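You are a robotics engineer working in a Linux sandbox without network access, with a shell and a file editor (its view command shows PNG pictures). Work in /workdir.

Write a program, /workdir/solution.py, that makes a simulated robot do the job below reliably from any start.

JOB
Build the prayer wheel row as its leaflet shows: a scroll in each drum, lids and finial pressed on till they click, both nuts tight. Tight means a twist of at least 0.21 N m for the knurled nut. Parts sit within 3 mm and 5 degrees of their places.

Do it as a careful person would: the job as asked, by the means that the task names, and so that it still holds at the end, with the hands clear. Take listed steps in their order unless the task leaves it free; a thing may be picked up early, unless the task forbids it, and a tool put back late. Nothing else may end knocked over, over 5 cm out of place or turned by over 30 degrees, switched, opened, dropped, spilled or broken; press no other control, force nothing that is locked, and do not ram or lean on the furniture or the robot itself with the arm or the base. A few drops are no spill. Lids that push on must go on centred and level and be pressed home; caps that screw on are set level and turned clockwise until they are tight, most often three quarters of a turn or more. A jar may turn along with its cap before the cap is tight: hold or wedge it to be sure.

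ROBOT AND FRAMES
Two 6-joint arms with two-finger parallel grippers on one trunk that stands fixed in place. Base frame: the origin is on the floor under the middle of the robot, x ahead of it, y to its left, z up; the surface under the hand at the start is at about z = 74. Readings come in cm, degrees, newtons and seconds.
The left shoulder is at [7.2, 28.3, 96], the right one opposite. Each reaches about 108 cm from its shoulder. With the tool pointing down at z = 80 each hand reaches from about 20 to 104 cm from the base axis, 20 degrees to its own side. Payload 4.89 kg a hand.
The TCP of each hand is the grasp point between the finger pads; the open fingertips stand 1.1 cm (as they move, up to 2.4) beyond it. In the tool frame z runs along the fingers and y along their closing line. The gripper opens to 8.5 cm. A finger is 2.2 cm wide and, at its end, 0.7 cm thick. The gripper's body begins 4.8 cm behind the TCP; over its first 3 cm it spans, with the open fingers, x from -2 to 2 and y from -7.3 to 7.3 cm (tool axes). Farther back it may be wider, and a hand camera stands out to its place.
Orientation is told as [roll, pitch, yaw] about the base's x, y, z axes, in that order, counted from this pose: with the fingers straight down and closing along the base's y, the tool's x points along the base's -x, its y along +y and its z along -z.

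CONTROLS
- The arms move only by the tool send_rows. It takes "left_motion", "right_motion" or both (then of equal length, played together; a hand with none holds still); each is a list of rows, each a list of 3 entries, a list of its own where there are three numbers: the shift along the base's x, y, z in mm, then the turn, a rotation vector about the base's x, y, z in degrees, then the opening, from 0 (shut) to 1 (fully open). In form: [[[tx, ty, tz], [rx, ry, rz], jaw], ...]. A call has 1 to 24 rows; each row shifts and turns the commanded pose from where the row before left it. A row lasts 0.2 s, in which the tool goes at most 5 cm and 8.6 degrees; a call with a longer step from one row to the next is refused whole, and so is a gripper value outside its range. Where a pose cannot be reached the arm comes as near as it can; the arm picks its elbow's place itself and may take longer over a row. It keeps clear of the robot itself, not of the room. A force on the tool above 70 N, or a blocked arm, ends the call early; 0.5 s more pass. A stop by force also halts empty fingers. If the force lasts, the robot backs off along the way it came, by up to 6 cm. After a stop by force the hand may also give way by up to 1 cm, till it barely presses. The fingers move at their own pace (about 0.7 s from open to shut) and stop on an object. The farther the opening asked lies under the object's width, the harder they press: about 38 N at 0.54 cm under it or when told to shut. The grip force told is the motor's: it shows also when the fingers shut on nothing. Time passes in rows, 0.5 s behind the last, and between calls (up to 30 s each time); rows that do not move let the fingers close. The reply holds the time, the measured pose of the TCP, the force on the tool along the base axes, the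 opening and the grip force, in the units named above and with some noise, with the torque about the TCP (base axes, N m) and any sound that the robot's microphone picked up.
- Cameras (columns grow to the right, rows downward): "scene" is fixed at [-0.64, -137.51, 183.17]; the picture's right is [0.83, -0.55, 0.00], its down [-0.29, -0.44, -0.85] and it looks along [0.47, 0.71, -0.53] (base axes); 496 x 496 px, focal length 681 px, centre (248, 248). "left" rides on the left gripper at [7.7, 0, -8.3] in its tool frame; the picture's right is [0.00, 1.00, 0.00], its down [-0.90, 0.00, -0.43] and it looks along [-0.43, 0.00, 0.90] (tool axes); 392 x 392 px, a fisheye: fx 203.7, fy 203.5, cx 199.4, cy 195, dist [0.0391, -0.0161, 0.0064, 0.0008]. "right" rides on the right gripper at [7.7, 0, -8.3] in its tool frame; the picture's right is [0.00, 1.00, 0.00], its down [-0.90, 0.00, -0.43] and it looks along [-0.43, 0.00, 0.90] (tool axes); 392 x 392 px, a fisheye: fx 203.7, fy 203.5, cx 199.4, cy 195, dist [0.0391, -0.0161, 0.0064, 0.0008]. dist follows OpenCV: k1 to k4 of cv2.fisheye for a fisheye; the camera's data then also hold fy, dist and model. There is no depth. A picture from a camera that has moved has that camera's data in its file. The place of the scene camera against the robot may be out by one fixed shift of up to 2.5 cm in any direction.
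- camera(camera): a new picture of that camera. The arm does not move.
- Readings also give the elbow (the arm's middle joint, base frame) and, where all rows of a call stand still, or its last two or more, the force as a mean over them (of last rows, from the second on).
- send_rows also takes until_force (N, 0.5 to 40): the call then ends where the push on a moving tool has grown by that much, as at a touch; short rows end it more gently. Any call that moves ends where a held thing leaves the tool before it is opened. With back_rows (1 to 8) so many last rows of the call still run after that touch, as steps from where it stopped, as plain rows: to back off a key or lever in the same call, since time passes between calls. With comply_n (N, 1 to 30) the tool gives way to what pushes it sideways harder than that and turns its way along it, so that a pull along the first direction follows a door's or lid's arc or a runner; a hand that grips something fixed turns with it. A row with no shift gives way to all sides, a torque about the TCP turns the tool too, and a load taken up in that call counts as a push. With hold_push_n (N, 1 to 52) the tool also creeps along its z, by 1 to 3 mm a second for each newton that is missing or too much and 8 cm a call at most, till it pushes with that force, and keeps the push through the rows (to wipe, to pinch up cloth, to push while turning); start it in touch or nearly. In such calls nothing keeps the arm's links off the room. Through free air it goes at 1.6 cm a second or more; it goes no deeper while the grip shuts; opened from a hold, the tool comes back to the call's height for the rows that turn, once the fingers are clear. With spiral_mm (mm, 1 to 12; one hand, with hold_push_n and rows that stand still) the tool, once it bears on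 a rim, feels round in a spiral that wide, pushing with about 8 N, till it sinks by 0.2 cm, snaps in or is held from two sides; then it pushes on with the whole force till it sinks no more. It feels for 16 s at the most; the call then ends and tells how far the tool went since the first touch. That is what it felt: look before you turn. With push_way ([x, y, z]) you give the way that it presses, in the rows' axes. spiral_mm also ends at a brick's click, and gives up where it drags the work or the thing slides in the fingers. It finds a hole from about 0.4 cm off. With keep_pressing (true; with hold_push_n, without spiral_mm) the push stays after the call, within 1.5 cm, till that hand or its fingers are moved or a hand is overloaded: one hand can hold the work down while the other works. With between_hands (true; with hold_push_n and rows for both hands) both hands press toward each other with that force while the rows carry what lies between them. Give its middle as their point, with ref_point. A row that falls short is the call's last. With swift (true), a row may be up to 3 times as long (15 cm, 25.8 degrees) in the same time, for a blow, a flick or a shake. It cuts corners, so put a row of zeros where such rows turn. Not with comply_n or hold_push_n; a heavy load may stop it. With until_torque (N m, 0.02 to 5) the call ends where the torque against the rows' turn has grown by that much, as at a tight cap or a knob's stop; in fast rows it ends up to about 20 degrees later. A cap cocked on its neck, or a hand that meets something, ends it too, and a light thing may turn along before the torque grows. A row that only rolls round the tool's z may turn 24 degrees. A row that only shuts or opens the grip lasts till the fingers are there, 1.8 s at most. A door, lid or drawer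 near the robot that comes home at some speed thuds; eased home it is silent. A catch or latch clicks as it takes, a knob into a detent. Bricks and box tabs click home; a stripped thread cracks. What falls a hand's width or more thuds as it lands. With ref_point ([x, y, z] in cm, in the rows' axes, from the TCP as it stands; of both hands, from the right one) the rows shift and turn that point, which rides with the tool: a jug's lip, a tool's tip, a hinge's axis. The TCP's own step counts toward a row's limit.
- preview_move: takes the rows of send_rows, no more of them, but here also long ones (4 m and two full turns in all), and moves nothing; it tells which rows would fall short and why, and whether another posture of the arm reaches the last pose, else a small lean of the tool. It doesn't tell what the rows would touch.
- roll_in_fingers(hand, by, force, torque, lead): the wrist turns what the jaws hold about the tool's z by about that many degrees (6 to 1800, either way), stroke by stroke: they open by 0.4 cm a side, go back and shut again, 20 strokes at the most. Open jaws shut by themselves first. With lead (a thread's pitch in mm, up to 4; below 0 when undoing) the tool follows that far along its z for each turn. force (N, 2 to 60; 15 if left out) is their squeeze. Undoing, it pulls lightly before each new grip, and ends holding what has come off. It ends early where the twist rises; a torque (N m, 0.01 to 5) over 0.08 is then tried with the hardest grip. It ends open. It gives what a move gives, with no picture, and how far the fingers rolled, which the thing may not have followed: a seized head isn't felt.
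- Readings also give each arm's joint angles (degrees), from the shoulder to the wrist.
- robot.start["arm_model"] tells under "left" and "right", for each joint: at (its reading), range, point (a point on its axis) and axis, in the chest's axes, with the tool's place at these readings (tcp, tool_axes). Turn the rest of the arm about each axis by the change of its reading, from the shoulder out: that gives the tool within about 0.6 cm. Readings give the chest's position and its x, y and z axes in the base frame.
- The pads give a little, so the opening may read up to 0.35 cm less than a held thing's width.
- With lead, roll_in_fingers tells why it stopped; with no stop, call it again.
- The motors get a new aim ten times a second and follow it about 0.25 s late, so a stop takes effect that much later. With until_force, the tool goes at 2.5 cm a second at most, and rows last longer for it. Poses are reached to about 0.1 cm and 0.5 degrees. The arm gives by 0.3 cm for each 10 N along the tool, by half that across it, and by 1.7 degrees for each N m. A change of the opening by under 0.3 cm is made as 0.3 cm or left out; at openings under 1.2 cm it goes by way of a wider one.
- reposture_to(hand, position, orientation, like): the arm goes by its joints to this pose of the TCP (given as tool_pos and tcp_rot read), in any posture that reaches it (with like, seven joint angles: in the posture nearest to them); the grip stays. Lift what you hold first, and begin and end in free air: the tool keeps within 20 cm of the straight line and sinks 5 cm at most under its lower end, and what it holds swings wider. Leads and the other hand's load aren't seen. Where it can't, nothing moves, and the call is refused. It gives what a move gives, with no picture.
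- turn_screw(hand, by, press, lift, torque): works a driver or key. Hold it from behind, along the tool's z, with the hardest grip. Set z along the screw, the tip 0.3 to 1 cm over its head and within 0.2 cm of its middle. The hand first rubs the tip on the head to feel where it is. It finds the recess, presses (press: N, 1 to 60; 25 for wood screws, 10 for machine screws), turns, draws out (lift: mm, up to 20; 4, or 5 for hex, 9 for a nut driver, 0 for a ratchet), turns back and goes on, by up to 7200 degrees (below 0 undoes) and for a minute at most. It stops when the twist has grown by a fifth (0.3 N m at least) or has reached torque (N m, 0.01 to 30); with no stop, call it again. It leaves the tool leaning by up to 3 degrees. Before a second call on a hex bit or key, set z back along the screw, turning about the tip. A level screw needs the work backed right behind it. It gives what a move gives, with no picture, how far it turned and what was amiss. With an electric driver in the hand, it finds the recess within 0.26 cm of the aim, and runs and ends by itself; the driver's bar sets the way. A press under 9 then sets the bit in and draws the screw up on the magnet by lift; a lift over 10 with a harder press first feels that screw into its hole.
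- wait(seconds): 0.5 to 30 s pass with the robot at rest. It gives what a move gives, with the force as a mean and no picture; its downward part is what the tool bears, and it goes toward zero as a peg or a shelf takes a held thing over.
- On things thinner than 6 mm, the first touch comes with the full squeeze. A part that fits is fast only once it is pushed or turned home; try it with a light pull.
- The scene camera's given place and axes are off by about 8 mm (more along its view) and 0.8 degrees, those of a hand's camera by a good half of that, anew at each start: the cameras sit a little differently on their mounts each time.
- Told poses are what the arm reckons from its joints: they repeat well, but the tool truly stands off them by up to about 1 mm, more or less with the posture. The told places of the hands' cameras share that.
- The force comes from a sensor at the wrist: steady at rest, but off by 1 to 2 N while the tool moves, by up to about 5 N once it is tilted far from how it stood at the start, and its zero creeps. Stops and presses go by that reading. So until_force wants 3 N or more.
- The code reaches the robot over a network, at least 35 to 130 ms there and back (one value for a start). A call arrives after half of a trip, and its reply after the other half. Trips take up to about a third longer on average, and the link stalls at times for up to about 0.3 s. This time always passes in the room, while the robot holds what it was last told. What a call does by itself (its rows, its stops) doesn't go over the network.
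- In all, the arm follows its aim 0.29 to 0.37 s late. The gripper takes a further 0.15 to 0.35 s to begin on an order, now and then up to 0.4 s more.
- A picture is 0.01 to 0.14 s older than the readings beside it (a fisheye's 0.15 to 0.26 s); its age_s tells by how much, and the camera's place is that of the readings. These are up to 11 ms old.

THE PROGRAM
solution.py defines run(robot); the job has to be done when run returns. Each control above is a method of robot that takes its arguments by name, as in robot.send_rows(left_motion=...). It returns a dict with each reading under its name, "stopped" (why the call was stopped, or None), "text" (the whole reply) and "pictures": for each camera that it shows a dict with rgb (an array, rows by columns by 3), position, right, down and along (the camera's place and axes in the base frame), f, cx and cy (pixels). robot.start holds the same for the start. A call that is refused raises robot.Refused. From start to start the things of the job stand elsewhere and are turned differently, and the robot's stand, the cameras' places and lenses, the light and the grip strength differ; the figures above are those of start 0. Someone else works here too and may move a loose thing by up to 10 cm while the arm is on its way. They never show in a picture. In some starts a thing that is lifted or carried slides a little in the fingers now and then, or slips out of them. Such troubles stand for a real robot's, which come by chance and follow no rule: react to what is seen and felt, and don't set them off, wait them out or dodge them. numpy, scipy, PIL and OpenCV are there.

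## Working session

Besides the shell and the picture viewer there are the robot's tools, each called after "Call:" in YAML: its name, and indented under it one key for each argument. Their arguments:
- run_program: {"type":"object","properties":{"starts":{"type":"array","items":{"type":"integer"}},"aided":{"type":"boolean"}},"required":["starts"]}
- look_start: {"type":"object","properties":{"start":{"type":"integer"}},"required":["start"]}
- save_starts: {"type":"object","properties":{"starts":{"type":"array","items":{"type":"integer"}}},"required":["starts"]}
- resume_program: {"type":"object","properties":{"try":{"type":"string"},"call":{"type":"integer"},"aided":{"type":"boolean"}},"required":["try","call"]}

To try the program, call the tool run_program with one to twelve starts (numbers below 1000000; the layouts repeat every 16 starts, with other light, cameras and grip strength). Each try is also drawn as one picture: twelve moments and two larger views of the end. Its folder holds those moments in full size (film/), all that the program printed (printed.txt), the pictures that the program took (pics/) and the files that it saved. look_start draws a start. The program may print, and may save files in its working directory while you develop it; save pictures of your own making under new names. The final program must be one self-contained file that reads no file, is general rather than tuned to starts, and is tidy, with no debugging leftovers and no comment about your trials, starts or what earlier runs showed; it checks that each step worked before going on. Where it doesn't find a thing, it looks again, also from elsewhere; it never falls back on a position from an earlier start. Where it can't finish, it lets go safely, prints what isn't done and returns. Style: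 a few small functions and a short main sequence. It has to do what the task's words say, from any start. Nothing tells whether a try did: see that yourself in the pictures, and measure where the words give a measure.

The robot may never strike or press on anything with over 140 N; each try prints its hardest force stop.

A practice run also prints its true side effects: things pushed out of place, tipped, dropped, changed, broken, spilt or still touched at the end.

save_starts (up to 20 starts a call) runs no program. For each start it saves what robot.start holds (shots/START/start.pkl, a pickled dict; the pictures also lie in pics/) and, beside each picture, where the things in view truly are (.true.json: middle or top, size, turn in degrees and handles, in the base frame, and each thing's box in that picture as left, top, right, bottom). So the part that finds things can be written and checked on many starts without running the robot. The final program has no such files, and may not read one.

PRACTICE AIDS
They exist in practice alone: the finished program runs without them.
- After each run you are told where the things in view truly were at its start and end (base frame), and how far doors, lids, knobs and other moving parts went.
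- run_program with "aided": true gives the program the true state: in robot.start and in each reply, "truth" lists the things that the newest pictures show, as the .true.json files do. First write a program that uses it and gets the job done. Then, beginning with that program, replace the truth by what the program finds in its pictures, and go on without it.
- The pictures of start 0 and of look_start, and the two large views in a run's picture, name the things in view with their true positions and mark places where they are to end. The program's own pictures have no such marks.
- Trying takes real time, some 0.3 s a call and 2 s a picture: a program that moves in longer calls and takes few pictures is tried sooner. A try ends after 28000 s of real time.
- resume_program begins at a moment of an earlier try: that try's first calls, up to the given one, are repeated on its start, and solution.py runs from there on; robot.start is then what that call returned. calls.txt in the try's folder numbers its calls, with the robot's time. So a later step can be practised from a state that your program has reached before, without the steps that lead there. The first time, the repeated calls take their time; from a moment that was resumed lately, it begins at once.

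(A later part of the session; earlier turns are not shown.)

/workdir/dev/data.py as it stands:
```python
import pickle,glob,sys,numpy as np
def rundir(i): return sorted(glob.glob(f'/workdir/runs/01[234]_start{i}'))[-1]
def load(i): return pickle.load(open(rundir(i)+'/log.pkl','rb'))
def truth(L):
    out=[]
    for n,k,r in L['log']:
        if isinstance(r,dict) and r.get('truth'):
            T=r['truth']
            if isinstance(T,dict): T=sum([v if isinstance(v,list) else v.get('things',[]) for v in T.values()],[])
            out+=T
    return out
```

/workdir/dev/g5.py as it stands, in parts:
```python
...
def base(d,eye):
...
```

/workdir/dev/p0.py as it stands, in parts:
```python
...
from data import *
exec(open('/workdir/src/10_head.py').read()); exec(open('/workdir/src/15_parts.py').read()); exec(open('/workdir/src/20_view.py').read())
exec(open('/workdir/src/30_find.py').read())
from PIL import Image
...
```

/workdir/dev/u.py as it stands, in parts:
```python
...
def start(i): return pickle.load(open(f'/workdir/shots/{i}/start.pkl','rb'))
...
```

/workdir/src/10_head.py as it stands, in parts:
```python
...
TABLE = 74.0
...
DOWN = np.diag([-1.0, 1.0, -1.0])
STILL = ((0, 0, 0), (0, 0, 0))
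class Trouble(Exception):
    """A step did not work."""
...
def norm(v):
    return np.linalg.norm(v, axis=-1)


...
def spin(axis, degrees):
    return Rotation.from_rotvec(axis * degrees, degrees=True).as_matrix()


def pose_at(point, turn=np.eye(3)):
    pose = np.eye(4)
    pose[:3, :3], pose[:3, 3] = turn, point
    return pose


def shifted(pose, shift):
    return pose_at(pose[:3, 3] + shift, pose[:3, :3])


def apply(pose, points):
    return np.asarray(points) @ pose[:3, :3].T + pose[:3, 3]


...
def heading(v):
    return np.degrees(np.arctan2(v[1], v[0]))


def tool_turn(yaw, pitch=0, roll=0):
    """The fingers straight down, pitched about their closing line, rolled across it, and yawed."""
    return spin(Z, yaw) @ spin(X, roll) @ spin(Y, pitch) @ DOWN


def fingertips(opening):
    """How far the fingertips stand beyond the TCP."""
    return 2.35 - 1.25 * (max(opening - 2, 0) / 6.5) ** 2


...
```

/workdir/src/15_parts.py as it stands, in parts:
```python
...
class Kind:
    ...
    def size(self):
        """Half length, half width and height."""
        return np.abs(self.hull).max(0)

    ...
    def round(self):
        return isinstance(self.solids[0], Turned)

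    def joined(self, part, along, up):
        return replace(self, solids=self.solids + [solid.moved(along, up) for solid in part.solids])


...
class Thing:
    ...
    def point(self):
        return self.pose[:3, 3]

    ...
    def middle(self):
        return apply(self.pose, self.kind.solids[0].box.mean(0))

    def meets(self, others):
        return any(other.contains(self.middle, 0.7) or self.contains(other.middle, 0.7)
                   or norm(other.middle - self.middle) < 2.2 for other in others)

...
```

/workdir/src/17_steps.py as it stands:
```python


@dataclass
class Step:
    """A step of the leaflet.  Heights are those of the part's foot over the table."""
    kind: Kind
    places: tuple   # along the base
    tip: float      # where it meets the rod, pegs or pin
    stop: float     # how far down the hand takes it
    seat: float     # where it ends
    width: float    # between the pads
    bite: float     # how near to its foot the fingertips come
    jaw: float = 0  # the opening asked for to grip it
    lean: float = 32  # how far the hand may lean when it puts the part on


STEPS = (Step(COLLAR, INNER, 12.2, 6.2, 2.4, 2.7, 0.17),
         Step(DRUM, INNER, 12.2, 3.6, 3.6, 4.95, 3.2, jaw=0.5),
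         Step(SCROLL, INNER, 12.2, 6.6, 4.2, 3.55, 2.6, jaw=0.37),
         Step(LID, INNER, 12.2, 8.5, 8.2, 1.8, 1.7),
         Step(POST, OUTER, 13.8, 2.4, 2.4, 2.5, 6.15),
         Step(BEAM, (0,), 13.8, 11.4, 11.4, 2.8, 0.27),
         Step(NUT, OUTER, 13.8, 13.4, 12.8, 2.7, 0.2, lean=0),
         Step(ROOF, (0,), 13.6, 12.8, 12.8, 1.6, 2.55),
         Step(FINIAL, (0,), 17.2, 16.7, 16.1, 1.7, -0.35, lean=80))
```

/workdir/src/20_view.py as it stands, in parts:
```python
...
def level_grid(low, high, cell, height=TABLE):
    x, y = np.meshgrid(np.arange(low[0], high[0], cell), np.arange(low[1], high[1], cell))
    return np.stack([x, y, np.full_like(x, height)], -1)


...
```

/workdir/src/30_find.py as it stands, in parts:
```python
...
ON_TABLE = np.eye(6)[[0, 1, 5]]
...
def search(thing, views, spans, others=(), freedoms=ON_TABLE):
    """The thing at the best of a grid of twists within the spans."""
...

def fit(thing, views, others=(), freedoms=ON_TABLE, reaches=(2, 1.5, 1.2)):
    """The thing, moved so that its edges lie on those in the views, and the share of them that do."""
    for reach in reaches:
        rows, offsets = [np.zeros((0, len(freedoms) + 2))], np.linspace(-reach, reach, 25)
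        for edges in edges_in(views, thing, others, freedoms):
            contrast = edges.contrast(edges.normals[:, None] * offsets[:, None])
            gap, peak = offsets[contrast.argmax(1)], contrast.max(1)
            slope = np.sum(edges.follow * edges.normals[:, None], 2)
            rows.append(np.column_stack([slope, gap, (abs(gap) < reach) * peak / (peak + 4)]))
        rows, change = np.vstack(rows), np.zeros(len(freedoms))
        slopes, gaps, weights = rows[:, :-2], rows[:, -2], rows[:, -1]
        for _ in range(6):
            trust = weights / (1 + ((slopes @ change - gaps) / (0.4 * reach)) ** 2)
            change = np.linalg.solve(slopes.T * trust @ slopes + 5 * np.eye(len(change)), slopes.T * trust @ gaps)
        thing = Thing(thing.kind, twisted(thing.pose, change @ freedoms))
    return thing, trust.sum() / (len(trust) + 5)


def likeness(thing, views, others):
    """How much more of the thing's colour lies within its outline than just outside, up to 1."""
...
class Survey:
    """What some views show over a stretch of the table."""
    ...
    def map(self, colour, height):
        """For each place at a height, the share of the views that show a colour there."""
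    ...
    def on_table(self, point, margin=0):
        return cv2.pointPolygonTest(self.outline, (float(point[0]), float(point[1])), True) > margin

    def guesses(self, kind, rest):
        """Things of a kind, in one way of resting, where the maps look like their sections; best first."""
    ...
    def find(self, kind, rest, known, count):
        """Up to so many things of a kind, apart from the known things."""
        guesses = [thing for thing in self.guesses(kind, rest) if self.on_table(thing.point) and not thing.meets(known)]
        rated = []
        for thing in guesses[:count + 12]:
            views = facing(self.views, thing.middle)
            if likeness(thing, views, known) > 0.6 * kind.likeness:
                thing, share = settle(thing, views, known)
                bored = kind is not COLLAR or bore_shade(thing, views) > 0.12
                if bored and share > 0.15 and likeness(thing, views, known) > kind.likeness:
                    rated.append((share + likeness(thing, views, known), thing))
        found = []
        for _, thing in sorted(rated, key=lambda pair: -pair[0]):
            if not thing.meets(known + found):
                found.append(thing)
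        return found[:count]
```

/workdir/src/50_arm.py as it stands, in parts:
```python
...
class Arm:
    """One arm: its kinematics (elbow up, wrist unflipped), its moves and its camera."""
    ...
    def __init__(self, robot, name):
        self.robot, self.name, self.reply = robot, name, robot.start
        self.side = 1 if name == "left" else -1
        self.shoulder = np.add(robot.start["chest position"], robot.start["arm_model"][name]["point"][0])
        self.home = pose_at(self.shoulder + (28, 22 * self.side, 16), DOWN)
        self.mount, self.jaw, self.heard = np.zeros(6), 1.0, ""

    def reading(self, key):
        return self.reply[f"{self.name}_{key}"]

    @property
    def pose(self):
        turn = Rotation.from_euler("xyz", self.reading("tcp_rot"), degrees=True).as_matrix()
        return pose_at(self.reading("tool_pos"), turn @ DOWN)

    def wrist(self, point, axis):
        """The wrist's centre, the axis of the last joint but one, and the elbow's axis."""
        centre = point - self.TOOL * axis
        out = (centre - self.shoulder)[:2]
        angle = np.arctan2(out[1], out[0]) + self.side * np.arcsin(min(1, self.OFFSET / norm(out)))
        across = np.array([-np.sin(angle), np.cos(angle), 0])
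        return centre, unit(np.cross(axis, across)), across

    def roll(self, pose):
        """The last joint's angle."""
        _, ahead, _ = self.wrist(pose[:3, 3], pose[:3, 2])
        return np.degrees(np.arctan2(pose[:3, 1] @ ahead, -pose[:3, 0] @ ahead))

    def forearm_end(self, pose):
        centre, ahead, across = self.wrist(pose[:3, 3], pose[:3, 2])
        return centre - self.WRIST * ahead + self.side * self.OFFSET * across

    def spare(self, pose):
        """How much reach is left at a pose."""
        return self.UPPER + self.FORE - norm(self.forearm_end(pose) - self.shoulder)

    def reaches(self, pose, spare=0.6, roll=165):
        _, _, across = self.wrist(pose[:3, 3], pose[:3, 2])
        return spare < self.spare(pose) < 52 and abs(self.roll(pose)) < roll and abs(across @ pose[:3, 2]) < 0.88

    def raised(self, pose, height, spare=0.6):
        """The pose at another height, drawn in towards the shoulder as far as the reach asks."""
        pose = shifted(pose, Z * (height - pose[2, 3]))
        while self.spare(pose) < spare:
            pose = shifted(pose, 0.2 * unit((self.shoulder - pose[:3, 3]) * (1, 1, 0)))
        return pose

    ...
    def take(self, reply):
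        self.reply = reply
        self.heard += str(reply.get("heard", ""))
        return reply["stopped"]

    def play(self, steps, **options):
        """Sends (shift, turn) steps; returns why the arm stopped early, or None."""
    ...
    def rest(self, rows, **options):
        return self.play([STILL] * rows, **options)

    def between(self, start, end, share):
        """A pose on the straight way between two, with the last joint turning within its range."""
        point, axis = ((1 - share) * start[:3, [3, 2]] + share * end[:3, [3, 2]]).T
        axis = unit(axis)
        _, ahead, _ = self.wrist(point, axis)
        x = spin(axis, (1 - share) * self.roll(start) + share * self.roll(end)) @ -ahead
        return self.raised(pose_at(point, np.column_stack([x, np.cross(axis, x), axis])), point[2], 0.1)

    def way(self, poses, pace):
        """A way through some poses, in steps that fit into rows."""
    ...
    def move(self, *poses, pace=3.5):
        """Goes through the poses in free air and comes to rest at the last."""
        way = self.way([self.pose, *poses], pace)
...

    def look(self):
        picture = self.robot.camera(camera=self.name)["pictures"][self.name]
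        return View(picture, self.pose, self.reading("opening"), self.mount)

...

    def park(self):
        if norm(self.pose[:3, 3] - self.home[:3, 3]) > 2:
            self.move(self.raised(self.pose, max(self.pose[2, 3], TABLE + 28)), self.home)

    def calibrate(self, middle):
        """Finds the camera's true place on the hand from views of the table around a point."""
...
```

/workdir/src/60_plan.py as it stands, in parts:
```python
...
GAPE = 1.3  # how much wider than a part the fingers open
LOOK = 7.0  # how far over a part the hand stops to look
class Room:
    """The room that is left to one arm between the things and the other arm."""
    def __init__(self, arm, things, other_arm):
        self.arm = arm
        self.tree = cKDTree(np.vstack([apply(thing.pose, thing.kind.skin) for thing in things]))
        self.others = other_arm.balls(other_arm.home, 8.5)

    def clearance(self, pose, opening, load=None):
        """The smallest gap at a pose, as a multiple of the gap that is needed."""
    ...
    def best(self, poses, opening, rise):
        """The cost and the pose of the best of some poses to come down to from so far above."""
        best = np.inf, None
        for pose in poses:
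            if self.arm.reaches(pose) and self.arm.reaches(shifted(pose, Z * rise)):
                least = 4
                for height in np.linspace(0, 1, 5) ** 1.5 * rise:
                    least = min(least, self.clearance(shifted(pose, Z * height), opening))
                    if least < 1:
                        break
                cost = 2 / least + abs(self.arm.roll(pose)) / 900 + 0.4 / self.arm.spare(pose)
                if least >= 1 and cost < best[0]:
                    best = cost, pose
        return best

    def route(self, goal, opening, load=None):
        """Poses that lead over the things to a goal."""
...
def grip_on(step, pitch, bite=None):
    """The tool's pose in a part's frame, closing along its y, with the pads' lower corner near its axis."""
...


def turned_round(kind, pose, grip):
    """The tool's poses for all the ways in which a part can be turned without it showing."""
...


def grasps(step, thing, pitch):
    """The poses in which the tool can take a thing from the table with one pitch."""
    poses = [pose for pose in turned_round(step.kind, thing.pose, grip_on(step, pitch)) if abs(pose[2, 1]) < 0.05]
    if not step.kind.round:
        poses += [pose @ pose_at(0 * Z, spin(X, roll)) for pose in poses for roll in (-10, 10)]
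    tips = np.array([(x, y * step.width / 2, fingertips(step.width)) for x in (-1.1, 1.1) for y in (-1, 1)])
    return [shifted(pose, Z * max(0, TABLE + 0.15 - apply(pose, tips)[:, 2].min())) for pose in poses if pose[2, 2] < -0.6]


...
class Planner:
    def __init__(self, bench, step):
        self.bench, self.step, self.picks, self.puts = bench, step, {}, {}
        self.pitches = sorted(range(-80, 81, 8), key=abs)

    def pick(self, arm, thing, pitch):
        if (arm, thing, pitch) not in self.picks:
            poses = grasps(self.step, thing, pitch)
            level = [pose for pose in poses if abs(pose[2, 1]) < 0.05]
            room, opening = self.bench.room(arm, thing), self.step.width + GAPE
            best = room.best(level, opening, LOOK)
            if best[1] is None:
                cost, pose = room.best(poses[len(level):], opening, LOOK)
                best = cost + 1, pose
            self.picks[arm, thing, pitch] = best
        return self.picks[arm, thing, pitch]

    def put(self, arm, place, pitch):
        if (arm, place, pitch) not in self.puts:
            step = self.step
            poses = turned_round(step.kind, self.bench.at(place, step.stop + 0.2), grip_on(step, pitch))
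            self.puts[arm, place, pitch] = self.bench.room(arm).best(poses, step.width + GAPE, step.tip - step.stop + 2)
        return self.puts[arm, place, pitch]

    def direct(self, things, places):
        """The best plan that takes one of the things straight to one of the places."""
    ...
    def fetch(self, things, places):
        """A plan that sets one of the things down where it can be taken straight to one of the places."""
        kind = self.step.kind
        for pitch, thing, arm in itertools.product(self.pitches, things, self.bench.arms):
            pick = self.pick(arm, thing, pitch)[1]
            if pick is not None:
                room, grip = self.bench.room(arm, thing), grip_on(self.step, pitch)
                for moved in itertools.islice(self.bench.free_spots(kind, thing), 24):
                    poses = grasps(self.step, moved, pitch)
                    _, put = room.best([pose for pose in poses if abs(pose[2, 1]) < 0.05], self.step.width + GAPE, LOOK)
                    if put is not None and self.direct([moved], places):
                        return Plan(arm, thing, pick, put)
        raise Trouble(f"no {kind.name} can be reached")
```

```bash
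cd /workdir; python - <<'E'
def sub(f,a,b,n=1):
    s=open(f).read(); assert a in s,(f,a); open(f,'w').write(s.replace(a,b,n))
f='src/30_find.py'
sub(f,"""        guesses = [thing for thing in self.guesses(kind, rest) if self.on_table(thing.point) and not thing.meets(known)]
""","""        guesses = [thing for thing in self.guesses(kind, rest)
                   if self.on_table(thing.point, min(kind.size[1], 4)) and not thing.meets(known)]
""")
sub(f,"reaches=(2, 1.5, 1.2)):","reaches=(2, 1.5, 1.2), doubt=0.45):")
sub(f,"""            change = np.linalg.solve(slopes.T * trust @ slopes + 5 * np.eye(len(change)), slopes.T * trust @ gaps)
""","""            stiffness = slopes.T * trust @ slopes + np.eye(len(change)) / doubt ** 2
            change = np.linalg.solve(stiffness, slopes.T * trust @ gaps)
""")
f='src/17_steps.py'
sub(f,"""puts the part on
""","""puts the part on
    press: float = None  # the bite for pressing it home, if it clicks
""")
sub(f,"1.8, 1.7),","1.8, 1.7, press=1.7),")
sub(f,"lean=80))","lean=80, press=0.3))")
f='src/50_arm.py'
sub(f,"""    def between(self""","""    @property
    def opening(self):
        return self.reading("opening")

    def grip(self, jaw):
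        self.jaw = jaw
        self.rest(3)

    def lower(self, depth, force):
        \"\"\"Goes straight down till a touch; returns whether there was one.\"\"\"
        count = int(depth / 0.25) + 1
        return bool(self.play([(-Z * depth / count, 0 * Z)] * count + [STILL], until_force=force))

    def rise(self, height):
        self.move(self.raised(self.pose, self.pose[2, 3] + height, 0.2), pace=1.5)

    def between(self""")
sub(f,'self.pose, self.reading("opening"), self.mount','self.pose, self.opening, self.mount')
sub(f,"""    def park(self):
        if norm(self.pose[:3, 3] - self.home[:3, 3]) > 2:
            self.move(self.raised(self.pose, max(self.pose[2, 3], TABLE + 28)), self.home)

""","")
f='src/60_plan.py'
sub(f,"np.vstack([apply(thing.pose, thing.kind.skin) for thing in things]))","np.vstack([0 * Z] + [apply(thing.pose, thing.kind.skin) for thing in things]))")
sub(f,"""        poses += [pose @ pose_at(0 * Z, spin(X, roll)) for pose in poses for roll in (-10, 10)]
""","""        pads = Z * (fingertips(step.width) - 0.5)
        poses += [pose @ pose_at(pads, spin(X, roll)) @ pose_at(-pads) for pose in poses for roll in (-10, 10)]
""")
sub(f,"""        self.pitches = sorted(range(-80, 81, 8), key=abs)
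""","""        self.rooms = {}

    def room(self, arm, apart=None):
        if (arm, apart) not in self.rooms:
            self.rooms[arm, apart] = self.bench.room(arm, apart)
        return self.rooms[arm, apart]

    @staticmethod
    def pitches(lean):
        return sorted(range(-120, 121, 8), key=lambda pitch: abs(abs(pitch) - lean))
""")
sub(f,"room, opening = self.bench.room(arm, thing), self.step.width + GAPE","room, opening = self.room(arm, thing), self.step.width + GAPE")
sub(f,"self.bench.room(arm).best(poses","self.room(arm).best(poses")
sub(f,"""        best = np.inf, None
        for pitch, arm, thing, place in itertools.product(self.pitches, self.bench.arms, things, places):
            lean = abs(pitch) / 16
            if abs(pitch) <= self.step.lean and""","""        best, (least, usual, most) = (np.inf, None), self.step.leans
        for pitch, arm, thing, place in itertools.product(self.pitches(usual), self.bench.arms, things, places):
            lean = abs(abs(pitch) - usual) / 16
            if least <= abs(pitch) <= most and""")
sub(f,"""        for pitch, thing, arm in itertools.product(self.pitches, things, self.bench.arms):
            pick = self.pick(arm, thing, pitch)[1]
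            if pick is not None:
                room, grip = self.bench.room(arm, thing), grip_on(self.step, pitch)
""","""        for pitch, thing, arm in itertools.product(self.pitches(tilt(kind.rest)), things, self.bench.arms):
            pick = self.pick(arm, thing, pitch)[1]
            if pick is not None:
                room = self.room(arm, thing)
""")
f='src/17_steps.py'
sub(f,"    lean: float = 32  # how far the hand may lean when it puts the part on","    leans: tuple = (0, 0, 32)  # the least, the usual and the greatest lean of the hand that puts it on")
sub(f,"lean=0)","leans=(0, 0, 0))")
sub(f,"lean=80,","leans=(64, 72, 80),")
f='src/10_head.py'
sub(f,"def tool_turn(","""def tilt(pose):
    return np.degrees(np.arccos(np.clip(pose[2, 2], -1, 1)))


def tool_turn(""")
E
cat > src/70_bench.py <<'E'


# ---------------------------------------------------------------- the table and what is on it

LOOKOUTS = (((12, 14, 0), (12, 44, 0), (34, 44, 150), (34, 14, 130)),
            ((0, 32, 60), (22, 56, 100), (30, 30, 170), (22, 0, 90)))


class Bench:
    """The two arms and what they know of the things on the table."""

    def __init__(self, robot):
        self.arms = [Arm(robot, "left"), Arm(robot, "right")]
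        self.middle = np.mean([arm.pose[:3, 3] for arm in self.arms], 0) * (1, 1, 0) + Z * TABLE
        self.base, self.table, self.fixed, self.loose = None, None, [], []
        self.wanted = {kind: kind.count for kind in KIT}

    @property
    def things(self):
        return [self.base] * bool(self.base) + self.fixed + self.loose

    def at(self, place, height):
        return self.base.pose @ pose_at((place, 0, height))

    def room(self, arm, apart=None):
        other, = (other for other in self.arms if other is not arm)
        return Room(arm, [thing for thing in self.things if thing is not apart], other)

    def park(self, arm):
        if norm(arm.pose[:3, 3] - arm.home[:3, 3]) > 2:
            arm.move(*self.room(arm).route(arm.home, arm.opening))

    def travel(self, arm, goal):
        """Takes a hand over the things to a goal, with the other hand out of the way."""
        for other in self.arms:
            if other is not arm:
                self.park(other)
        arm.move(*self.room(arm).route(goal, arm.opening, arm.load))

    def look_round(self, lookouts):
        views = []
        for arm in self.arms:
            arm.jaw = 1.0
            for x, y, yaw in lookouts:
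                pose = pose_at(self.middle + (x, y * arm.side, 28), tool_turn(-yaw * arm.side))
                self.travel(arm, arm.raised(pose, pose[2, 3]))
                views.append(arm.look())
        return views

    def take_stock(self, views=()):
        """Finds all the parts that are still to be put on, and at first the base and the leaflet."""
        for lookouts in LOOKOUTS:
            views = [*views, *self.look_round(lookouts)]
            survey = Survey(views, self.middle[:2] - (25, 80), self.middle[:2] + (72, 80))
            if self.base is None:
                self.find_base(survey)
            self.loose = []
            for kind, count in self.wanted.items():
                self.loose += survey.find(kind, kind.rest, self.things, count)
            if self.base and len(self.loose) == sum(self.wanted.values()):
                return
        if self.base is None:
            raise Trouble("the base or its leaflet is not to be seen")

    def find_base(self, survey):
        bases = survey.find(BASE, BASE.rest, [], 1)
        leaflets = survey.find(LEAFLET, LEAFLET.rest, bases, 1)
        if bases and leaflets:
            self.base, self.table = bases[0], survey
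            self.fixed = leaflets + [Thing(CLEAT, self.base.pose @ pose_at((x, y, 0)))
                                     for x in (-14.35, 14.35) for y in (-3.9, 3.9)]

    def free_spots(self, kind, apart):
        """Yields things of a kind resting on free places, the handiest for both arms first."""
        tree = self.room(self.arms[0], apart).tree
        spots = level_grid((40, -50), (self.base.point[0] - 8, 50), 3).reshape(-1, 3)
        gaps = tree.query(spots + Z)[0]
        yaws = (180, 150, 210) if kind is FINIAL else (0,) if kind.round else (90, 0)
        for i in np.argsort(norm(spots - (60, 0, TABLE)) / 6 - np.minimum(gaps, 10)):
            for yaw in yaws:
                thing = Thing(kind, pose_at(spots[i], spin(Z, yaw)) @ kind.rest)
                free = tree.query(apply(thing.pose, kind.hull))[0].min() > 2.5
                if free and self.table.on_table(spots[i], kind.size[0] + 4):
                    yield thing
E
cat > src/80_job.py <<'E'


# ---------------------------------------------------------------- handling a part

def held_as(tool, thing):
    """The thing in the tool's frame, as the pads centre and align it."""
    pose = np.linalg.inv(tool) @ thing.pose
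    return Thing(thing.kind, pose_at(pose[:3, 3] * (1, 0, 1), spin(Y, heading(pose[[2, 0], 2]))))


def carried(arm):
    return Thing(arm.load.kind, arm.pose @ arm.load.pose)


def check_grip(arm, step):
    if abs(arm.opening - step.width) > 0.35:
        raise Trouble(f"the {step.kind.name} is not in the fingers")


def let_go(arm, step, rise):
    arm.grip((step.width + GAPE) / 8.5)
    arm.load = None
    arm.rise(rise)


def pick_up(bench, step, plan):
    """Looks at the part from close by, grips it and lifts it."""
    arm, others = plan.arm, [thing for thing in bench.things if thing is not plan.thing]
    arm.jaw = (step.width + GAPE) / 8.5
    bench.travel(arm, shifted(plan.pick, Z * LOOK))
    views = [arm.look()]
    thing, share = fit(search(plan.thing, views, (0.4, 0.4, 0), others), views, others)
    if share < 0.15 or likeness(thing, views, others) < 0.6 * step.kind.likeness:
        raise Trouble(f"the {step.kind.name} is not where it was")
    pick = thing.pose @ np.linalg.inv(plan.thing.pose) @ plan.pick
    arm.move(shifted(pick, Z * (LOOK - 1)))
    if arm.lower(arm.pose[2, 3] - pick[2, 3], 6) and arm.pose[2, 3] > pick[2, 3] + 0.3:
        raise Trouble(f"the fingers met something on the way to the {step.kind.name}")
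    arm.grip(step.jaw)
    check_grip(arm, step)
    bench.loose.remove(plan.thing)
    arm.load = held_as(arm.pose, thing)
    views = [arm.look()]
    thing, share = fit(carried(arm), views, others, ON_TABLE[:2], doubt=0.05)
    arm.load = held_as(arm.pose, thing)
    arm.rise(LOOK)
    check_grip(arm, step)


def set_down(bench, step, arm, pose):
    """Sets the held part down on the table, with the tool at about the given pose."""
    bench.travel(arm, shifted(pose, Z * LOOK))
    check_grip(arm, step)
    arm.lower(LOOK + 0.5, 4)
    thing = carried(arm)
    let_go(arm, step, LOOK)
    yaw = heading(thing.pose[:, 2 if step.kind is FINIAL else 0])
    bench.loose.append(Thing(step.kind, pose_at((*thing.point[:2], TABLE), spin(Z, yaw)) @ step.kind.rest))


def foot_height(arm):
    return carried(arm).point[2] - TABLE


def thread(bench, step, plan):
    """Brings the held part over its rod, pegs or pin and takes it down there."""
    arm = plan.arm
    yaw = round(heading(bench.base.own(bench.base.point + plan.put[:3, 1])) - 90, -1)

    def tool_at(height):
        return bench.at(plan.place, height) @ pose_at(0 * Z, spin(Z, yaw)) @ np.linalg.inv(arm.load.pose)

    bench.travel(arm, tool_at(step.tip + 2))
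    arm.move(tool_at(step.tip + 1))
    check_grip(arm, step)
    views = [arm.look()]
    fit(carried(arm), views, [], ON_TABLE[:2], doubt=0.05)
    others = [carried(arm)] + bench.loose
    bench.base, share = fit(bench.base, views, others, reaches=(3, 2, 1.5, 1.2), doubt=0.1)
    arm.move(tool_at(step.tip + 0.5))
    depth = step.stop - 0.5 * (step.stop < step.seat + 0.7)
    for _ in range(3):
        arm.lower(foot_height(arm) - depth, 5)
        if foot_height(arm) < step.stop + 0.25:
            return check_grip(arm, step)
        arm.rest(4, hold_push_n=8, spiral_mm=4, push_way=[0, 0, -1])
    raise Trouble(f"the {step.kind.name} does not go on")


def press_home(bench, step, place):
    """Grips a part that sits on its place from above and presses it till it clicks."""
    poses = turned_round(step.kind, bench.at(place, step.seat + 0.3), grip_on(step, 0, step.press))
    (_, pose), arm = min(((bench.room(arm).best(poses, step.width + GAPE, LOOK), arm) for arm in bench.arms),
                         key=lambda choice: choice[0][0] + 0.5 * (norm(choice[1].pose[:3, 3] - choice[1].home[:3, 3]) < 2))
    arm.jaw = (step.width + GAPE) / 8.5
    bench.travel(arm, shifted(pose, Z * LOOK))
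    arm.move(shifted(pose, Z * 4))
    arm.lower(arm.pose[2, 3] - pose[2, 3], 6)
    arm.grip(step.jaw)
    check_grip(arm, step)
    arm.heard = ""
    for force in (20, 35, 50):
        arm.rest(8, hold_push_n=force)
        if "snap" in arm.heard or "click" in arm.heard:
            break
    let_go(arm, step, LOOK)
    if not arm.heard:
        print(f"no click from the {step.kind.name}")


def screw_on(arm, step):
    for _ in range(6):
        stopped = arm.take(arm.robot.roll_in_fingers(hand=arm.name, by=720, force=20, torque=0.3, lead=1.0))
        if stopped:
            break


def put_on(bench, step, plan):
    arm = plan.arm
    thread(bench, step, plan)
    if step.kind is NUT:
        screw_on(arm, step)
    let_go(arm, step, step.tip + 2 - foot_height(arm))
    if step.press:
        press_home(bench, step, plan.place)
    bench.base = Thing(bench.base.kind.joined(step.kind, plan.place, step.seat), bench.base.pose)
    bench.wanted[step.kind] -= 1


def carry_out(bench, step):
    """Does one step of the leaflet."""
    places, mishaps = list(step.places), 0
    while places:
        planner, things = Planner(bench, step), [thing for thing in bench.loose if thing.kind is step.kind]
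        plan = planner.direct(things, places) or planner.fetch(things, places)
        try:
            pick_up(bench, step, plan)
            if plan.place is None:
                set_down(bench, step, plan.arm, plan.put)
            else:
                put_on(bench, step, plan)
                places.remove(plan.place)
        except Trouble as trouble:
            print(f"{trouble}; trying again")
            mishaps += 1
            if mishaps > 3:
                raise
            arm = plan.arm
            if arm.load and abs(arm.opening - step.width) < 0.35:
                arm.rise(max(1, step.tip + 2 - foot_height(arm)))
                set_down(bench, step, arm, plan.pick)
            else:
                let_go(arm, step, LOOK)
                bench.take_stock()


def run(robot):
    bench = Bench(robot)
    views = []
    for arm in bench.arms:
        bench.travel(arm, arm.raised(arm.pose, TABLE + 28))
        views += arm.calibrate(bench.middle + (10, 22 * arm.side, 0))
    bench.take_stock(views)
    for step in STEPS:
        carry_out(bench, step)
    for arm in bench.arms:
        bench.park(arm)
E
sed -i 's/self.mount, self.jaw, self.heard = np.zeros(6), 1.0, ""/self.mount, self.jaw, self.load, self.heard = np.zeros(6), 1.0, None, ""/' src/50_arm.py
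cat > dev/q0.py <<'E'
import sys,glob,time; sys.path.insert(0,'/workdir/dev')
from data import *
for f in sorted(glob.glob('/workdir/src/*.py')): exec(compile(open(f).read(),f,'exec'))
K={k.name:k for k in KIT+(BASE,LEAFLET)}
class R0:
    def __init__(s,i): s.start=pickle.load(open(f'/workdir/shots/{i}/start.pkl','rb'))
def setpose(a,p):
    a.reply=dict(a.reply); a.reply[a.name+'_tool_pos']=p[:3,3]; a.reply[a.name+'_tcp_rot']=Rotation.from_matrix(p[:3,:3]@DOWN).as_euler('xyz',degrees=True)
def bench(i):
    W={**pickle.load(open('/workdir/dev/cand_0.pkl','rb')),**pickle.load(open('/workdir/dev/cand_8.pkl','rb'))}[i]; T=[Thing(K[n],p) for n,p in W]
    b=Bench(R0(i)); b.base=T[0]; b.fixed=[T[1]]+[Thing(CLEAT,b.base.pose@pose_at((14.35*x,3.9*y,0))) for x in (-1,1) for y in (-1,1)]; b.loose=T[2:]
    c=T[0].point; b.table=Survey([],(0,0),(1,1)); b.table.outline=np.float32([(c[0]-42,c[1]-62),(c[0]+40,c[1]-62),(c[0]+40,c[1]+62),(c[0]-42,c[1]+62)])
    for a in b.arms: setpose(a,a.home)
    return b
if __name__=='__main__':
  for i in map(int,sys.argv[1:]):
    b=bench(i); t0=time.time(); out=[]
    try:
      for st in STEPS:
        places=list(st.places)
        while places:
            P=Planner(b,st); things=[t for t in b.loose if t.kind is st.kind]
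            p=P.direct(things,places) or P.fetch(things,places); a=p.arm
            for o in b.arms:
                if o is not a: setpose(o,o.home)
            H=np.linalg.inv(p.pick)@p.thing.pose; th=round(np.degrees(np.arccos(np.clip(-H[2,2],-1,1))))
            r1=b.room(a).route(shifted(p.pick,Z*LOOK),st.width+GAPE); setpose(a,shifted(p.pick,Z*LOOK)); b.loose.remove(p.thing)
            rise=LOOK if p.place is None else st.tip-st.stop+1
            r2=b.room(a).route(shifted(p.put,Z*rise),st.width,Thing(st.kind,H)); setpose(a,shifted(p.put,Z*(rise+1)))
            out.append(f"{st.kind.name[:3]}{a.name[0].upper()}{th}"+('*' if p.place is None else '')+('v' if len(r1)+len(r2)>6 else ''))
            if p.place is None:
                q=p.put@H; b.loose.append(Thing(st.kind,pose_at((*q[:2,3],TABLE),spin(Z,heading(q[:,2] if st.kind is FINIAL else q[:,0])))@st.kind.rest))
            else: b.base=Thing(b.base.kind.joined(st.kind,p.place,st.seat),b.base.pose); places.remove(p.place)
    except Trouble as e: out.append('TROUBLE '+str(e))
    print(i,round(time.time()-t0),' '.join(o for o in out if o[4:]!='0'),flush=True)
E
cd dev; export OMP_NUM_THREADS=1; (python q0.py 0 1 2 3 4 5 6 7 > /tmp/o1 2>&1 & python q0.py 8 9 10 11 12 13 14 15 > /tmp/o2 2>&1; wait); cat /tmp/o1 /tmp/o2
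```

```text
0 13 colR8 lidL8 lidR8 lidL24 posR40* nutR24* rooR0v finR72
1 13 colL16 scrL40*v posR32 nutR0* rooR16v finL72
2 8 colL8 posL16 rooR16v TROUBLE no finial can be reached
3 13 druL8 scrL16 posL8 beaR10 nutR0* rooR0v finL104* finR72
4 11 colR16 scrL8 scrR16 lidL8 lidL16 nutR8*v finR72
5 11 lidL8 posL16 nutR24* rooR16v finL104* finR72
6 11 druL8 scrR16 scrL24 lidL8 lidL16 lidL24 posR8 nutR8* finR72
7 11 druL8 scrL8 lidL32 posL16 nutR8* rooR8 TROUBLE no finial can be reached
8 13 scrL8 scrL8 lidL8 posR16 nutR8* rooR0v finL72
9 14 colL8 druL8 scrL8 scrL16 scrL24 lidL8 lidL16 posR24 nutR8* rooR0v finR96* finL72
10 12 colL8 druL8 druL24 scrL8 scrR16 lidL8 lidL16 posR8 rooR0v TROUBLE no finial can be reached
11 13 scrL32v posR24 beaL8 nutR8* nutR24* rooR16v finR72
12 14 scrL24 lidL8 posR16 nutR16* nutR16* rooR0v finR72
13 12 colR8 druL8 scrL40* lidL8 posR24 nutR0* rooR8v finL104* finR72
14 11 scrL24 lidL16 posR16 posR32 beaR16 nutR0* rooL0v finL104* finR72
15 9 druR24 druR24 posR8 rooR0v finR72
```

```bash
cd /workdir/dev; export OMP_NUM_THREADS=1; cat > /tmp/f3.py <<'E'
import sys; sys.path.insert(0,'/workdir/dev')
from q0 import *
st=STEPS[-1]
for i in (2,7,10):
  for built in (0,1):
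    b=bench(i); f=[t for t in b.loose if t.kind is FINIAL][0]
    if built:
        b.loose=[f]
        for s in STEPS[:-1]:
            for p in s.places: b.base=Thing(b.base.kind.joined(s.kind,p,s.seat),b.base.pose)
    for a in b.arms:
        room=b.room(a,f); out=[]
        for pitch in list(range(-136,-55,8))+list(range(56,137,8)):
            for p in grasps(st,f,pitch):
                q=shifted(p,Z*LOOK)
                out.append(f"{pitch}:"+(f"{min(room.clearance(p,3),room.clearance(q,3)):.1f}" if a.reaches(p) and a.reaches(q) else f"R{a.spare(q):.0f}/{a.roll(p):.0f}"))
        print(i,built,a.name,' '.join(out))
E
python /tmp/f3.py
```

```text
2 0 left -136:-1.9 -128:-1.5 -120:-2.3 -112:R-2/-31 -104:R-5/-30 -96:R-8/-29 -88:R-11/-28 -80:R-14/-26 -72:R-18/-24 -64:R-21/-22 -56:R-24/-19 56:R-24/161 64:R-21/158 72:R-18/156 80:R-14/154 88:R-11/152 96:R-8/151 104:R-5/150 112:R-2/149 120:-0.8 128:-2.3 136:-1.9
2 0 right -136:-1.9 -128:-1.5 -120:-2.3 -112:R-0/5 -104:R-4/5 -96:R-8/5 -88:R-12/5 -80:R-15/4 -72:R-19/4 -64:R-23/4 -56:R-26/3 56:R-26/-177 64:R-23/-176 72:R-19/-176 80:R-15/-176 88:R-12/-175 96:R-8/-175 104:R-4/-175 112:R-0/-175 120:R3/-175 128:R6/-175 136:R9/-175
2 1 left -136:-4.3 -128:-3.1 -120:-3.2 -112:R-2/-31 -104:R-5/-30 -96:R-8/-29 -88:R-11/-28 -80:R-14/-26 -72:R-18/-24 -64:R-21/-22 -56:R-24/-19 56:R-24/161 64:R-21/158 72:R-18/156 80:R-14/154 88:R-11/152 96:R-8/151 104:R-5/150 112:R-2/149 120:-3.3 128:-3.2 136:-4.3
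2 1 right -136:-4.3 -128:-3.1 -120:-3.2 -112:R-0/5 -104:R-4/5 -96:R-8/5 -88:R-12/5 -80:R-15/4 -72:R-19/4 -64:R-23/4 -56:R-26/3 56:R-26/-177 64:R-23/-176 72:R-19/-176 80:R-15/-176 88:R-12/-175 96:R-8/-175 104:R-4/-175 112:R-0/-175 120:R3/-175 128:R6/-175 136:R9/-175
7 0 left -136:R-16/142 -128:R-13/139 -120:R-11/135 -112:R-9/133 -104:R-6/131 -96:R-4/129 -88:R-2/128 -80:R-1/127 -72:-0.1 -64:-1.4 -56:-2.6 56:-2.6 64:-1.4 72:-0.1 80:R-1/-53 88:R-2/-52 96:R-4/-51 104:R-6/-49 112:R-9/-47 120:R-11/-45 128:R-13/-41 136:R-16/-38
7 0 right -136:R-32/168 -128:R-28/167 -120:R-24/165 -112:R-20/164 -104:R-16/164 -96:R-13/163 -88:R-9/163 -80:R-6/163 -72:R-3/163 -64:R-0/164 -56:R2/165 56:-2.6 64:R-0/-16 72:R-3/-17 80:R-6/-17 88:R-9/-17 96:R-13/-17 104:R-16/-16 112:R-20/-16 120:R-24/-15 128:R-28/-13 136:R-32/-12
7 1 left -136:R-16/142 -128:R-13/139 -120:R-11/135 -112:R-9/133 -104:R-6/131 -96:R-4/129 -88:R-2/128 -80:R-1/127 -72:0.3 -64:-1.8 -56:-2.8 56:-2.8 64:-2.7 72:-1.6 80:R-1/-53 88:R-2/-52 96:R-4/-51 104:R-6/-49 112:R-9/-47 120:R-11/-45 128:R-13/-41 136:R-16/-38
7 1 right -136:R-32/168 -128:R-28/167 -120:R-24/165 -112:R-20/164 -104:R-16/164 -96:R-13/163 -88:R-9/163 -80:R-6/163 -72:R-3/163 -64:R-0/164 -56:R2/165 56:-3.3 64:R-0/-16 72:R-3/-17 80:R-6/-17 88:R-9/-17 96:R-13/-17 104:R-16/-16 112:R-20/-16 120:R-24/-15 128:R-28/-13 136:R-32/-12
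10 0 left -136:R-3/-28 -128:R-5/-29 -120:R-8/-30 -112:R-10/-30 -104:R-13/-29 -96:R-17/-28 -88:R-20/-27 -80:R-23/-25 -72:R-26/-23 -64:R-30/-21 -56:R-33/-18 56:R-33/162 64:R-30/159 72:R-26/157 80:R-23/155 88:R-20/153 96:R-17/152 104:R-13/151 112:R-10/150 120:R-8/150 128:R-5/151 136:R-3/152
10 0 right -136:0.5 -128:-0.6 -120:-2.5 -112:-2.5 -104:-0.5 -96:-0.4 -88:-0.7 -80:-0.9 -72:R-1/4 -64:R-5/4 -56:R-8/3 56:R-8/-177 64:R-5/-176 72:R-1/-176 80:R3/-175 88:R6/-175 96:R10/-175 104:R14/-174 112:R18/-174 120:R21/-174 128:R24/-174 136:R27/-174
10 1 left -136:R-3/-28 -128:R-5/-29 -120:R-8/-30 -112:R-10/-30 -104:R-13/-29 -96:R-17/-28 -88:R-20/-27 -80:R-23/-25 -72:R-26/-23 -64:R-30/-21 -56:R-33/-18 56:R-33/162 64:R-30/159 72:R-26/157 80:R-23/155 88:R-20/153 96:R-17/152 104:R-13/151 112:R-10/150 120:R-8/150 128:R-5/151 136:R-3/152
10 1 right -136:-2.3 -128:-2.0 -120:-2.5 -112:-2.9 -104:-2.5 -96:-0.9 -88:-0.7 -80:-0.9 -72:R-1/4 -64:R-5/4 -56:R-8/3 56:R-8/-177 64:R-5/-176 72:R-1/-176 80:R3/-175 88:R6/-175 96:R10/-175 104:R14/-174 112:R18/-174 120:R21/-174 128:R24/-174 136:R27/-174
```

```bash
cd /workdir/dev; export OMP_NUM_THREADS=1; cat > /tmp/f3.py <<'E'
import sys; sys.path.insert(0,'/workdir/dev')
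from q0 import *
st=STEPS[-1]
for i in (0,2,7,10):
    b=bench(i); f=[t for t in b.loose if t.kind is FINIAL][0]; a=b.arms[1]
    print(i,a.shoulder,[round(a.spare(pose_at((x,0,z),DOWN)),1) for x,z in ((83,77),(83,93),(90,77),(93.6,77),(93.6,84))], round(a.spare(pose_at((104*np.cos(.349),-104*np.sin(.349),80),DOWN)),1))
    print(grasps(st,f,-96)[0].round(2))
E
python /tmp/f3.py; grep -n -i "reach" ../runs/*/printed.txt | head
```

```text
0 [  5.98 -42.01  95.99] [np.float64(4.8), np.float64(2.1), np.float64(-1.5), np.float64(-4.7), np.float64(-5.4)] 0.3
[[ 4.900e-01 -8.700e-01  3.000e-02  7.536e+01]
 [-8.700e-01 -5.000e-01 -6.000e-02 -4.412e+01]
 [ 7.000e-02  0.000e+00 -1.000e+00  7.732e+01]
 [ 0.000e+00  0.000e+00  0.000e+00  1.000e+00]]
2 [  6.   -42.    95.99] [np.float64(4.8), np.float64(2.1), np.float64(-1.4), np.float64(-4.7), np.float64(-5.4)] 0.3
[[-9.800e-01 -2.100e-01 -7.000e-02  9.451e+01]
 [-2.100e-01  9.800e-01 -1.000e-02 -6.200e-01]
 [ 7.000e-02  0.000e+00 -1.000e+00  7.732e+01]
 [ 0.000e+00  0.000e+00  0.000e+00  1.000e+00]]
7 [  6.   -42.01  96.01] [np.float64(4.8), np.float64(2.1), np.float64(-1.4), np.float64(-4.7), np.float64(-5.4)] 0.3
[[ 7.700e-01  6.400e-01  5.000e-02  9.777e+01]
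 [ 6.400e-01 -7.700e-01  4.000e-02  1.104e+01]
 [ 7.000e-02  0.000e+00 -1.000e+00  7.732e+01]
 [ 0.000e+00  0.000e+00  0.000e+00  1.000e+00]]
10 [  6.   -42.01  95.99] [np.float64(4.8), np.float64(2.1), np.float64(-1.4), np.float64(-4.7), np.float64(-5.4)] 0.3
[[-9.900e-01  1.200e-01 -7.000e-02  8.483e+01]
 [ 1.200e-01  9.900e-01  1.000e-02 -3.018e+01]
 [ 7.000e-02  0.000e+00 -1.000e+00  7.732e+01]
 [ 0.000e+00  0.000e+00  0.000e+00  1.000e+00]]
../runs/003_start3/printed.txt:54:left hand out of reach, approached as far as the arm can: row 2 (row 2: joint 3 at its end (1 is at the shoulder); short by 1.1 cm and 0.0 degrees)
../runs/003_start3/printed.txt:66:['stopped', 'text', 'time', 'left_tool_pos', 'left_tcp_rot', 'left_ft_force', 'left_wrist_torque', 'left_opening', 'left_grip_force', 'left_joint angles', 'left_elbow', 'left hand out of reach, approached as far as the arm can', 'right_tool_pos', 'right_tcp_rot', 'right_ft_force', 'right_wrist_torque', 'right_opening', 'right_grip_force', 'right_joint angles', 'right_elbow', "left joints allow a turn about the tool's z of", 'chest position', 'chest axes', 'truth', 'pictures'] []
../runs/003_start3/printed.txt:121:left hand out of reach, approached as far as the arm can: row 5 (row 5: joint 3 at its end (1 is at the shoulder); short by 0.9 cm and 2.0 degrees)
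../runs/003_start3/printed.txt:133:['stopped', 'text', 'time', 'left_tool_pos', 'left_tcp_rot', 'left_ft_force', 'left_wrist_torque', 'left_opening', 'left_grip_force', 'left_joint angles', 'left_elbow', 'left hand out of reach, approached as far as the arm can', 'right_tool_pos', 'right_tcp_rot', 'right_ft_force', 'right_wrist_torque', 'right_opening', 'right_grip_force', 'right_joint angles', 'right_elbow', "left joints allow a turn about the tool's z of", 'chest position', 'chest axes', 'truth', 'pictures'] []
../runs/003_start3/printed.txt:201:{'stopped': None, 'text': 'left hand would fall short: row 1 (row 1: joint 3 at its end (1 is at the shoulder); short by 15.0 cm and 0.0 degrees; no clear posture reaches the last pose from here)', 'left hand would fall short': 'row 1 (row 1: joint 3 at its end (1 is at the shoulder); short by 15.0 cm and 0.0 degrees; no clear posture reaches the last pose from here)', 'truth': [{'name': 'bearing collar', 'centre': [67.2, -7.8, 74.6], 'size': [2.8, 2.8, 1.2], 'yaw': 152.0, 'tilt': 0, 'foot_top_z': [74.0, 75.2]}, {'name': 'copper drum', 'centre': [63.1, 21.0, 76.6], 'size': [5.2, 5.2, 5.2], 'yaw': -73.0, 'tilt': 0, 'foot_top_z': [74.0, 79.2]}, {'name': 'prayer scroll', 'centre': [93.5, 7.1, 75.9], 'size': [3.7, 3.7, 3.8], 'yaw': -44.0, 'tilt': 0, 'foot_top_z': [74.0, 77.8]}, {'name': 'bearing collar', 'centre': [66.9, -17.0, 74.6], 'size': [2.8, 2.8, 1.2], 'yaw': 152.0, 'tilt': 0, 'foot_top_z': [74.0, 75.2]}, {'name': 'copper drum', 'centre': [92.2, 17.0, 76.6], 'size': [5.2, 5.2, 5.2], 'yaw': -155.0, 'tilt': 0, 'foot_top_z': [74.0, 79.2]}, {'name': 'prayer scroll', 'centre': [93.3, 27.5, 75.9], 'size': [3.7, 3.7, 3.8], 'yaw': 14.0, 'tilt': 0, 'foot_top_z': [74.0, 77.8]}, {'name': 'bearing collar', 'centre': [65.6, -25.4, 74.6],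 'size': [2.8, 2.8, 1.2], 'yaw': 13.0, 'tilt': 0, 'foot_top_z': [74.0, 75.2]}, {'name': 'copper drum', 'centre': [91.9, 44.2, 76.6], 'size': [5.2, 5.2, 5.2], 'yaw': 95.0, 'tilt': 0, 'foot_top_z': [74.0, 79.2]}, {'name': 'prayer scroll', 'centre': [65.1, 34.5, 75.9], 'size': [3.7, 3.7, 3.8], 'yaw': 147.0, 'tilt': 0, 'foot_top_z': [74.0, 77.8]}, {'name': 'turned post', 'centre': [59.6, -30.5, 78.5], 'size': [2.7, 2.7, 9.0], 'yaw': -151.0, 'tilt': 0, 'foot_top_z': [74.0, 83.0]}, {'name': 'turned post', 'centre': [65.4, -30.3, 78.5], 'size': [2.7, 2.7, 9.0], 'yaw': -175.0, 'tilt': 0, 'foot_top_z': [74.0, 83.0]}, {'name': 'top beam', 'centre': [100.3, -30.7, 75.1], 'size': [29.6, 2.8, 2.2], 'yaw': -87.0, 'tilt': 0, 'foot_top_z': [74.0, 76.2]}, {'name': 'ridged roof', 'centre': [87.6, -30.0, 76.2], 'size': [20.6, 6.6, 4.4], 'yaw': -86.0, 'tilt': 0, 'foot_top_z': [74.0, 78.4]}, {'name': 'drum lid', 'centre': [80.9, 37.4, 75.4], 'size': [5.4, 5.4, 2.8], 'yaw': -176.0, 'tilt': 0, 'foot_top_z': [74.0, 76.8]}, {'name': 'drum lid', 'centre': [68.9, 1.0, 75.4], 'size': [5.4, 5.4, 2.8], 'yaw': -135.0, 'tilt': 0, 'foot_top_z': [74.0, 76.8]}, {'name': 'drum lid', 'centre': [78.1, 22.3, 75.4], 'size': [5.4, 5.4, 2.8], 'yaw': 72.0, 'tilt': 0, 'foot_top_z': [74.0, 76.8]}], 'pictures': {}}
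../runs/009_start3/printed.txt:20:over 558.9 r [87.21, -28.22, 97.0] [-1.5, -0.2, -175.4] F [0.1, -0.8, -0.3] op 0.0 21.2  {'right hand out of reach, approached as far as the arm can': 'row 1 (row 1: joint 6 at its end (1 is at the shoulder); short by 2.2 cm and 8.0 degrees)'}
```

```bash
cd /workdir/dev; export OMP_NUM_THREADS=1; cat > /tmp/f3.py <<'E'
import sys; sys.path.insert(0,'/workdir/dev')
from q0 import *
st=STEPS[-1]
for i in (2,7,10):
  for built in (0,4,5,8):
    b=bench(i); f=[t for t in b.loose if t.kind is FINIAL][0]
    for s in STEPS[:built]:
        b.loose=[t for t in b.loose if t.kind is not s.kind]
        for p in s.places: b.base=Thing(b.base.kind.joined(s.kind,p,s.seat),b.base.pose)
    out=[]
    for a in b.arms:
        room=b.room(a,f)
        for psi in range(-75,91,15):
            ok=[]
            for pitch in list(range(-152,-47,8))+list(range(48,153,8)):
                c=apply(f.pose,Z*0.9); M=pose_at(c,spin(Z,psi))@pose_at(-c)
                cost,p=room.best([M@p for p in grasps(st,f,pitch)],3.6,LOOK)
                if p is not None: ok.append((round(float(2/cost),1),pitch))
            if ok: out.append(f'{a.name[0]}{psi}:{max(ok)}')
    print(i,built,' '.join(out))
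E
python /tmp/f3.py
```

```text
2 0 l-75:(1.4, -120) l-45:(1.1, 120) r30:(2.2, -120) r45:(3.1, -128) r60:(3.1, -136) r75:(2.5, 144)
2 4 l-75:(1.3, 120) l-45:(1.1, 120) r30:(2.1, -120) r45:(2.3, 144) r60:(3.1, -136) r75:(2.5, 144)
2 5 l-75:(1.6, 120) l-60:(2.1, 120) l-45:(1.8, 120) l90:(1.8, 72) r30:(1.5, 120) r45:(2.2, -120) r60:(2.9, -128) r75:(2.6, 152)
2 8 r60:(2.0, 144) r75:(2.6, 152)
7 0 l-75:(1.6, -64) l-30:(1.5, -80) l-15:(1.2, -80) l60:(2.8, 152) l75:(3.1, -136) l90:(3.4, -136)
7 4 l-75:(1.6, -64) l-30:(1.5, -80) l-15:(1.2, -80) l60:(2.8, 152) l75:(3.1, -136) l90:(3.4, -136)
7 5 l-75:(2.4, -80) l-30:(2.1, -80) l-15:(2.1, -80) l0:(1.5, -72) l60:(2.8, 152) l75:(3.1, -136) l90:(3.4, -136)
7 8 l-75:(1.7, -80) l60:(2.8, 152) l75:(3.1, -136) l90:(2.7, -136)
10 0 r-75:(1.7, -48) r0:(1.1, -144) r15:(2.2, -136) r30:(2.7, -136) r45:(3.1, -128) r60:(3.3, -112) r75:(2.9, -112) r90:(2.6, -112)
10 4 r-75:(1.7, -48) r0:(1.1, -144) r15:(2.2, -136) r30:(2.7, -136) r45:(3.1, -128) r60:(3.3, -112) r75:(2.9, -112) r90:(2.6, -112)
10 5 r-75:(1.7, -48) r15:(2.1, -144) r30:(2.7, -136) r45:(3.1, -128) r60:(3.3, -120) r75:(2.9, -112) r90:(2.6, -112)
10 8 r-75:(1.7, -48) r30:(2.3, 144) r45:(3.3, -136) r60:(3.4, -128) r75:(3.3, -120) r90:(3.3, 152)
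```

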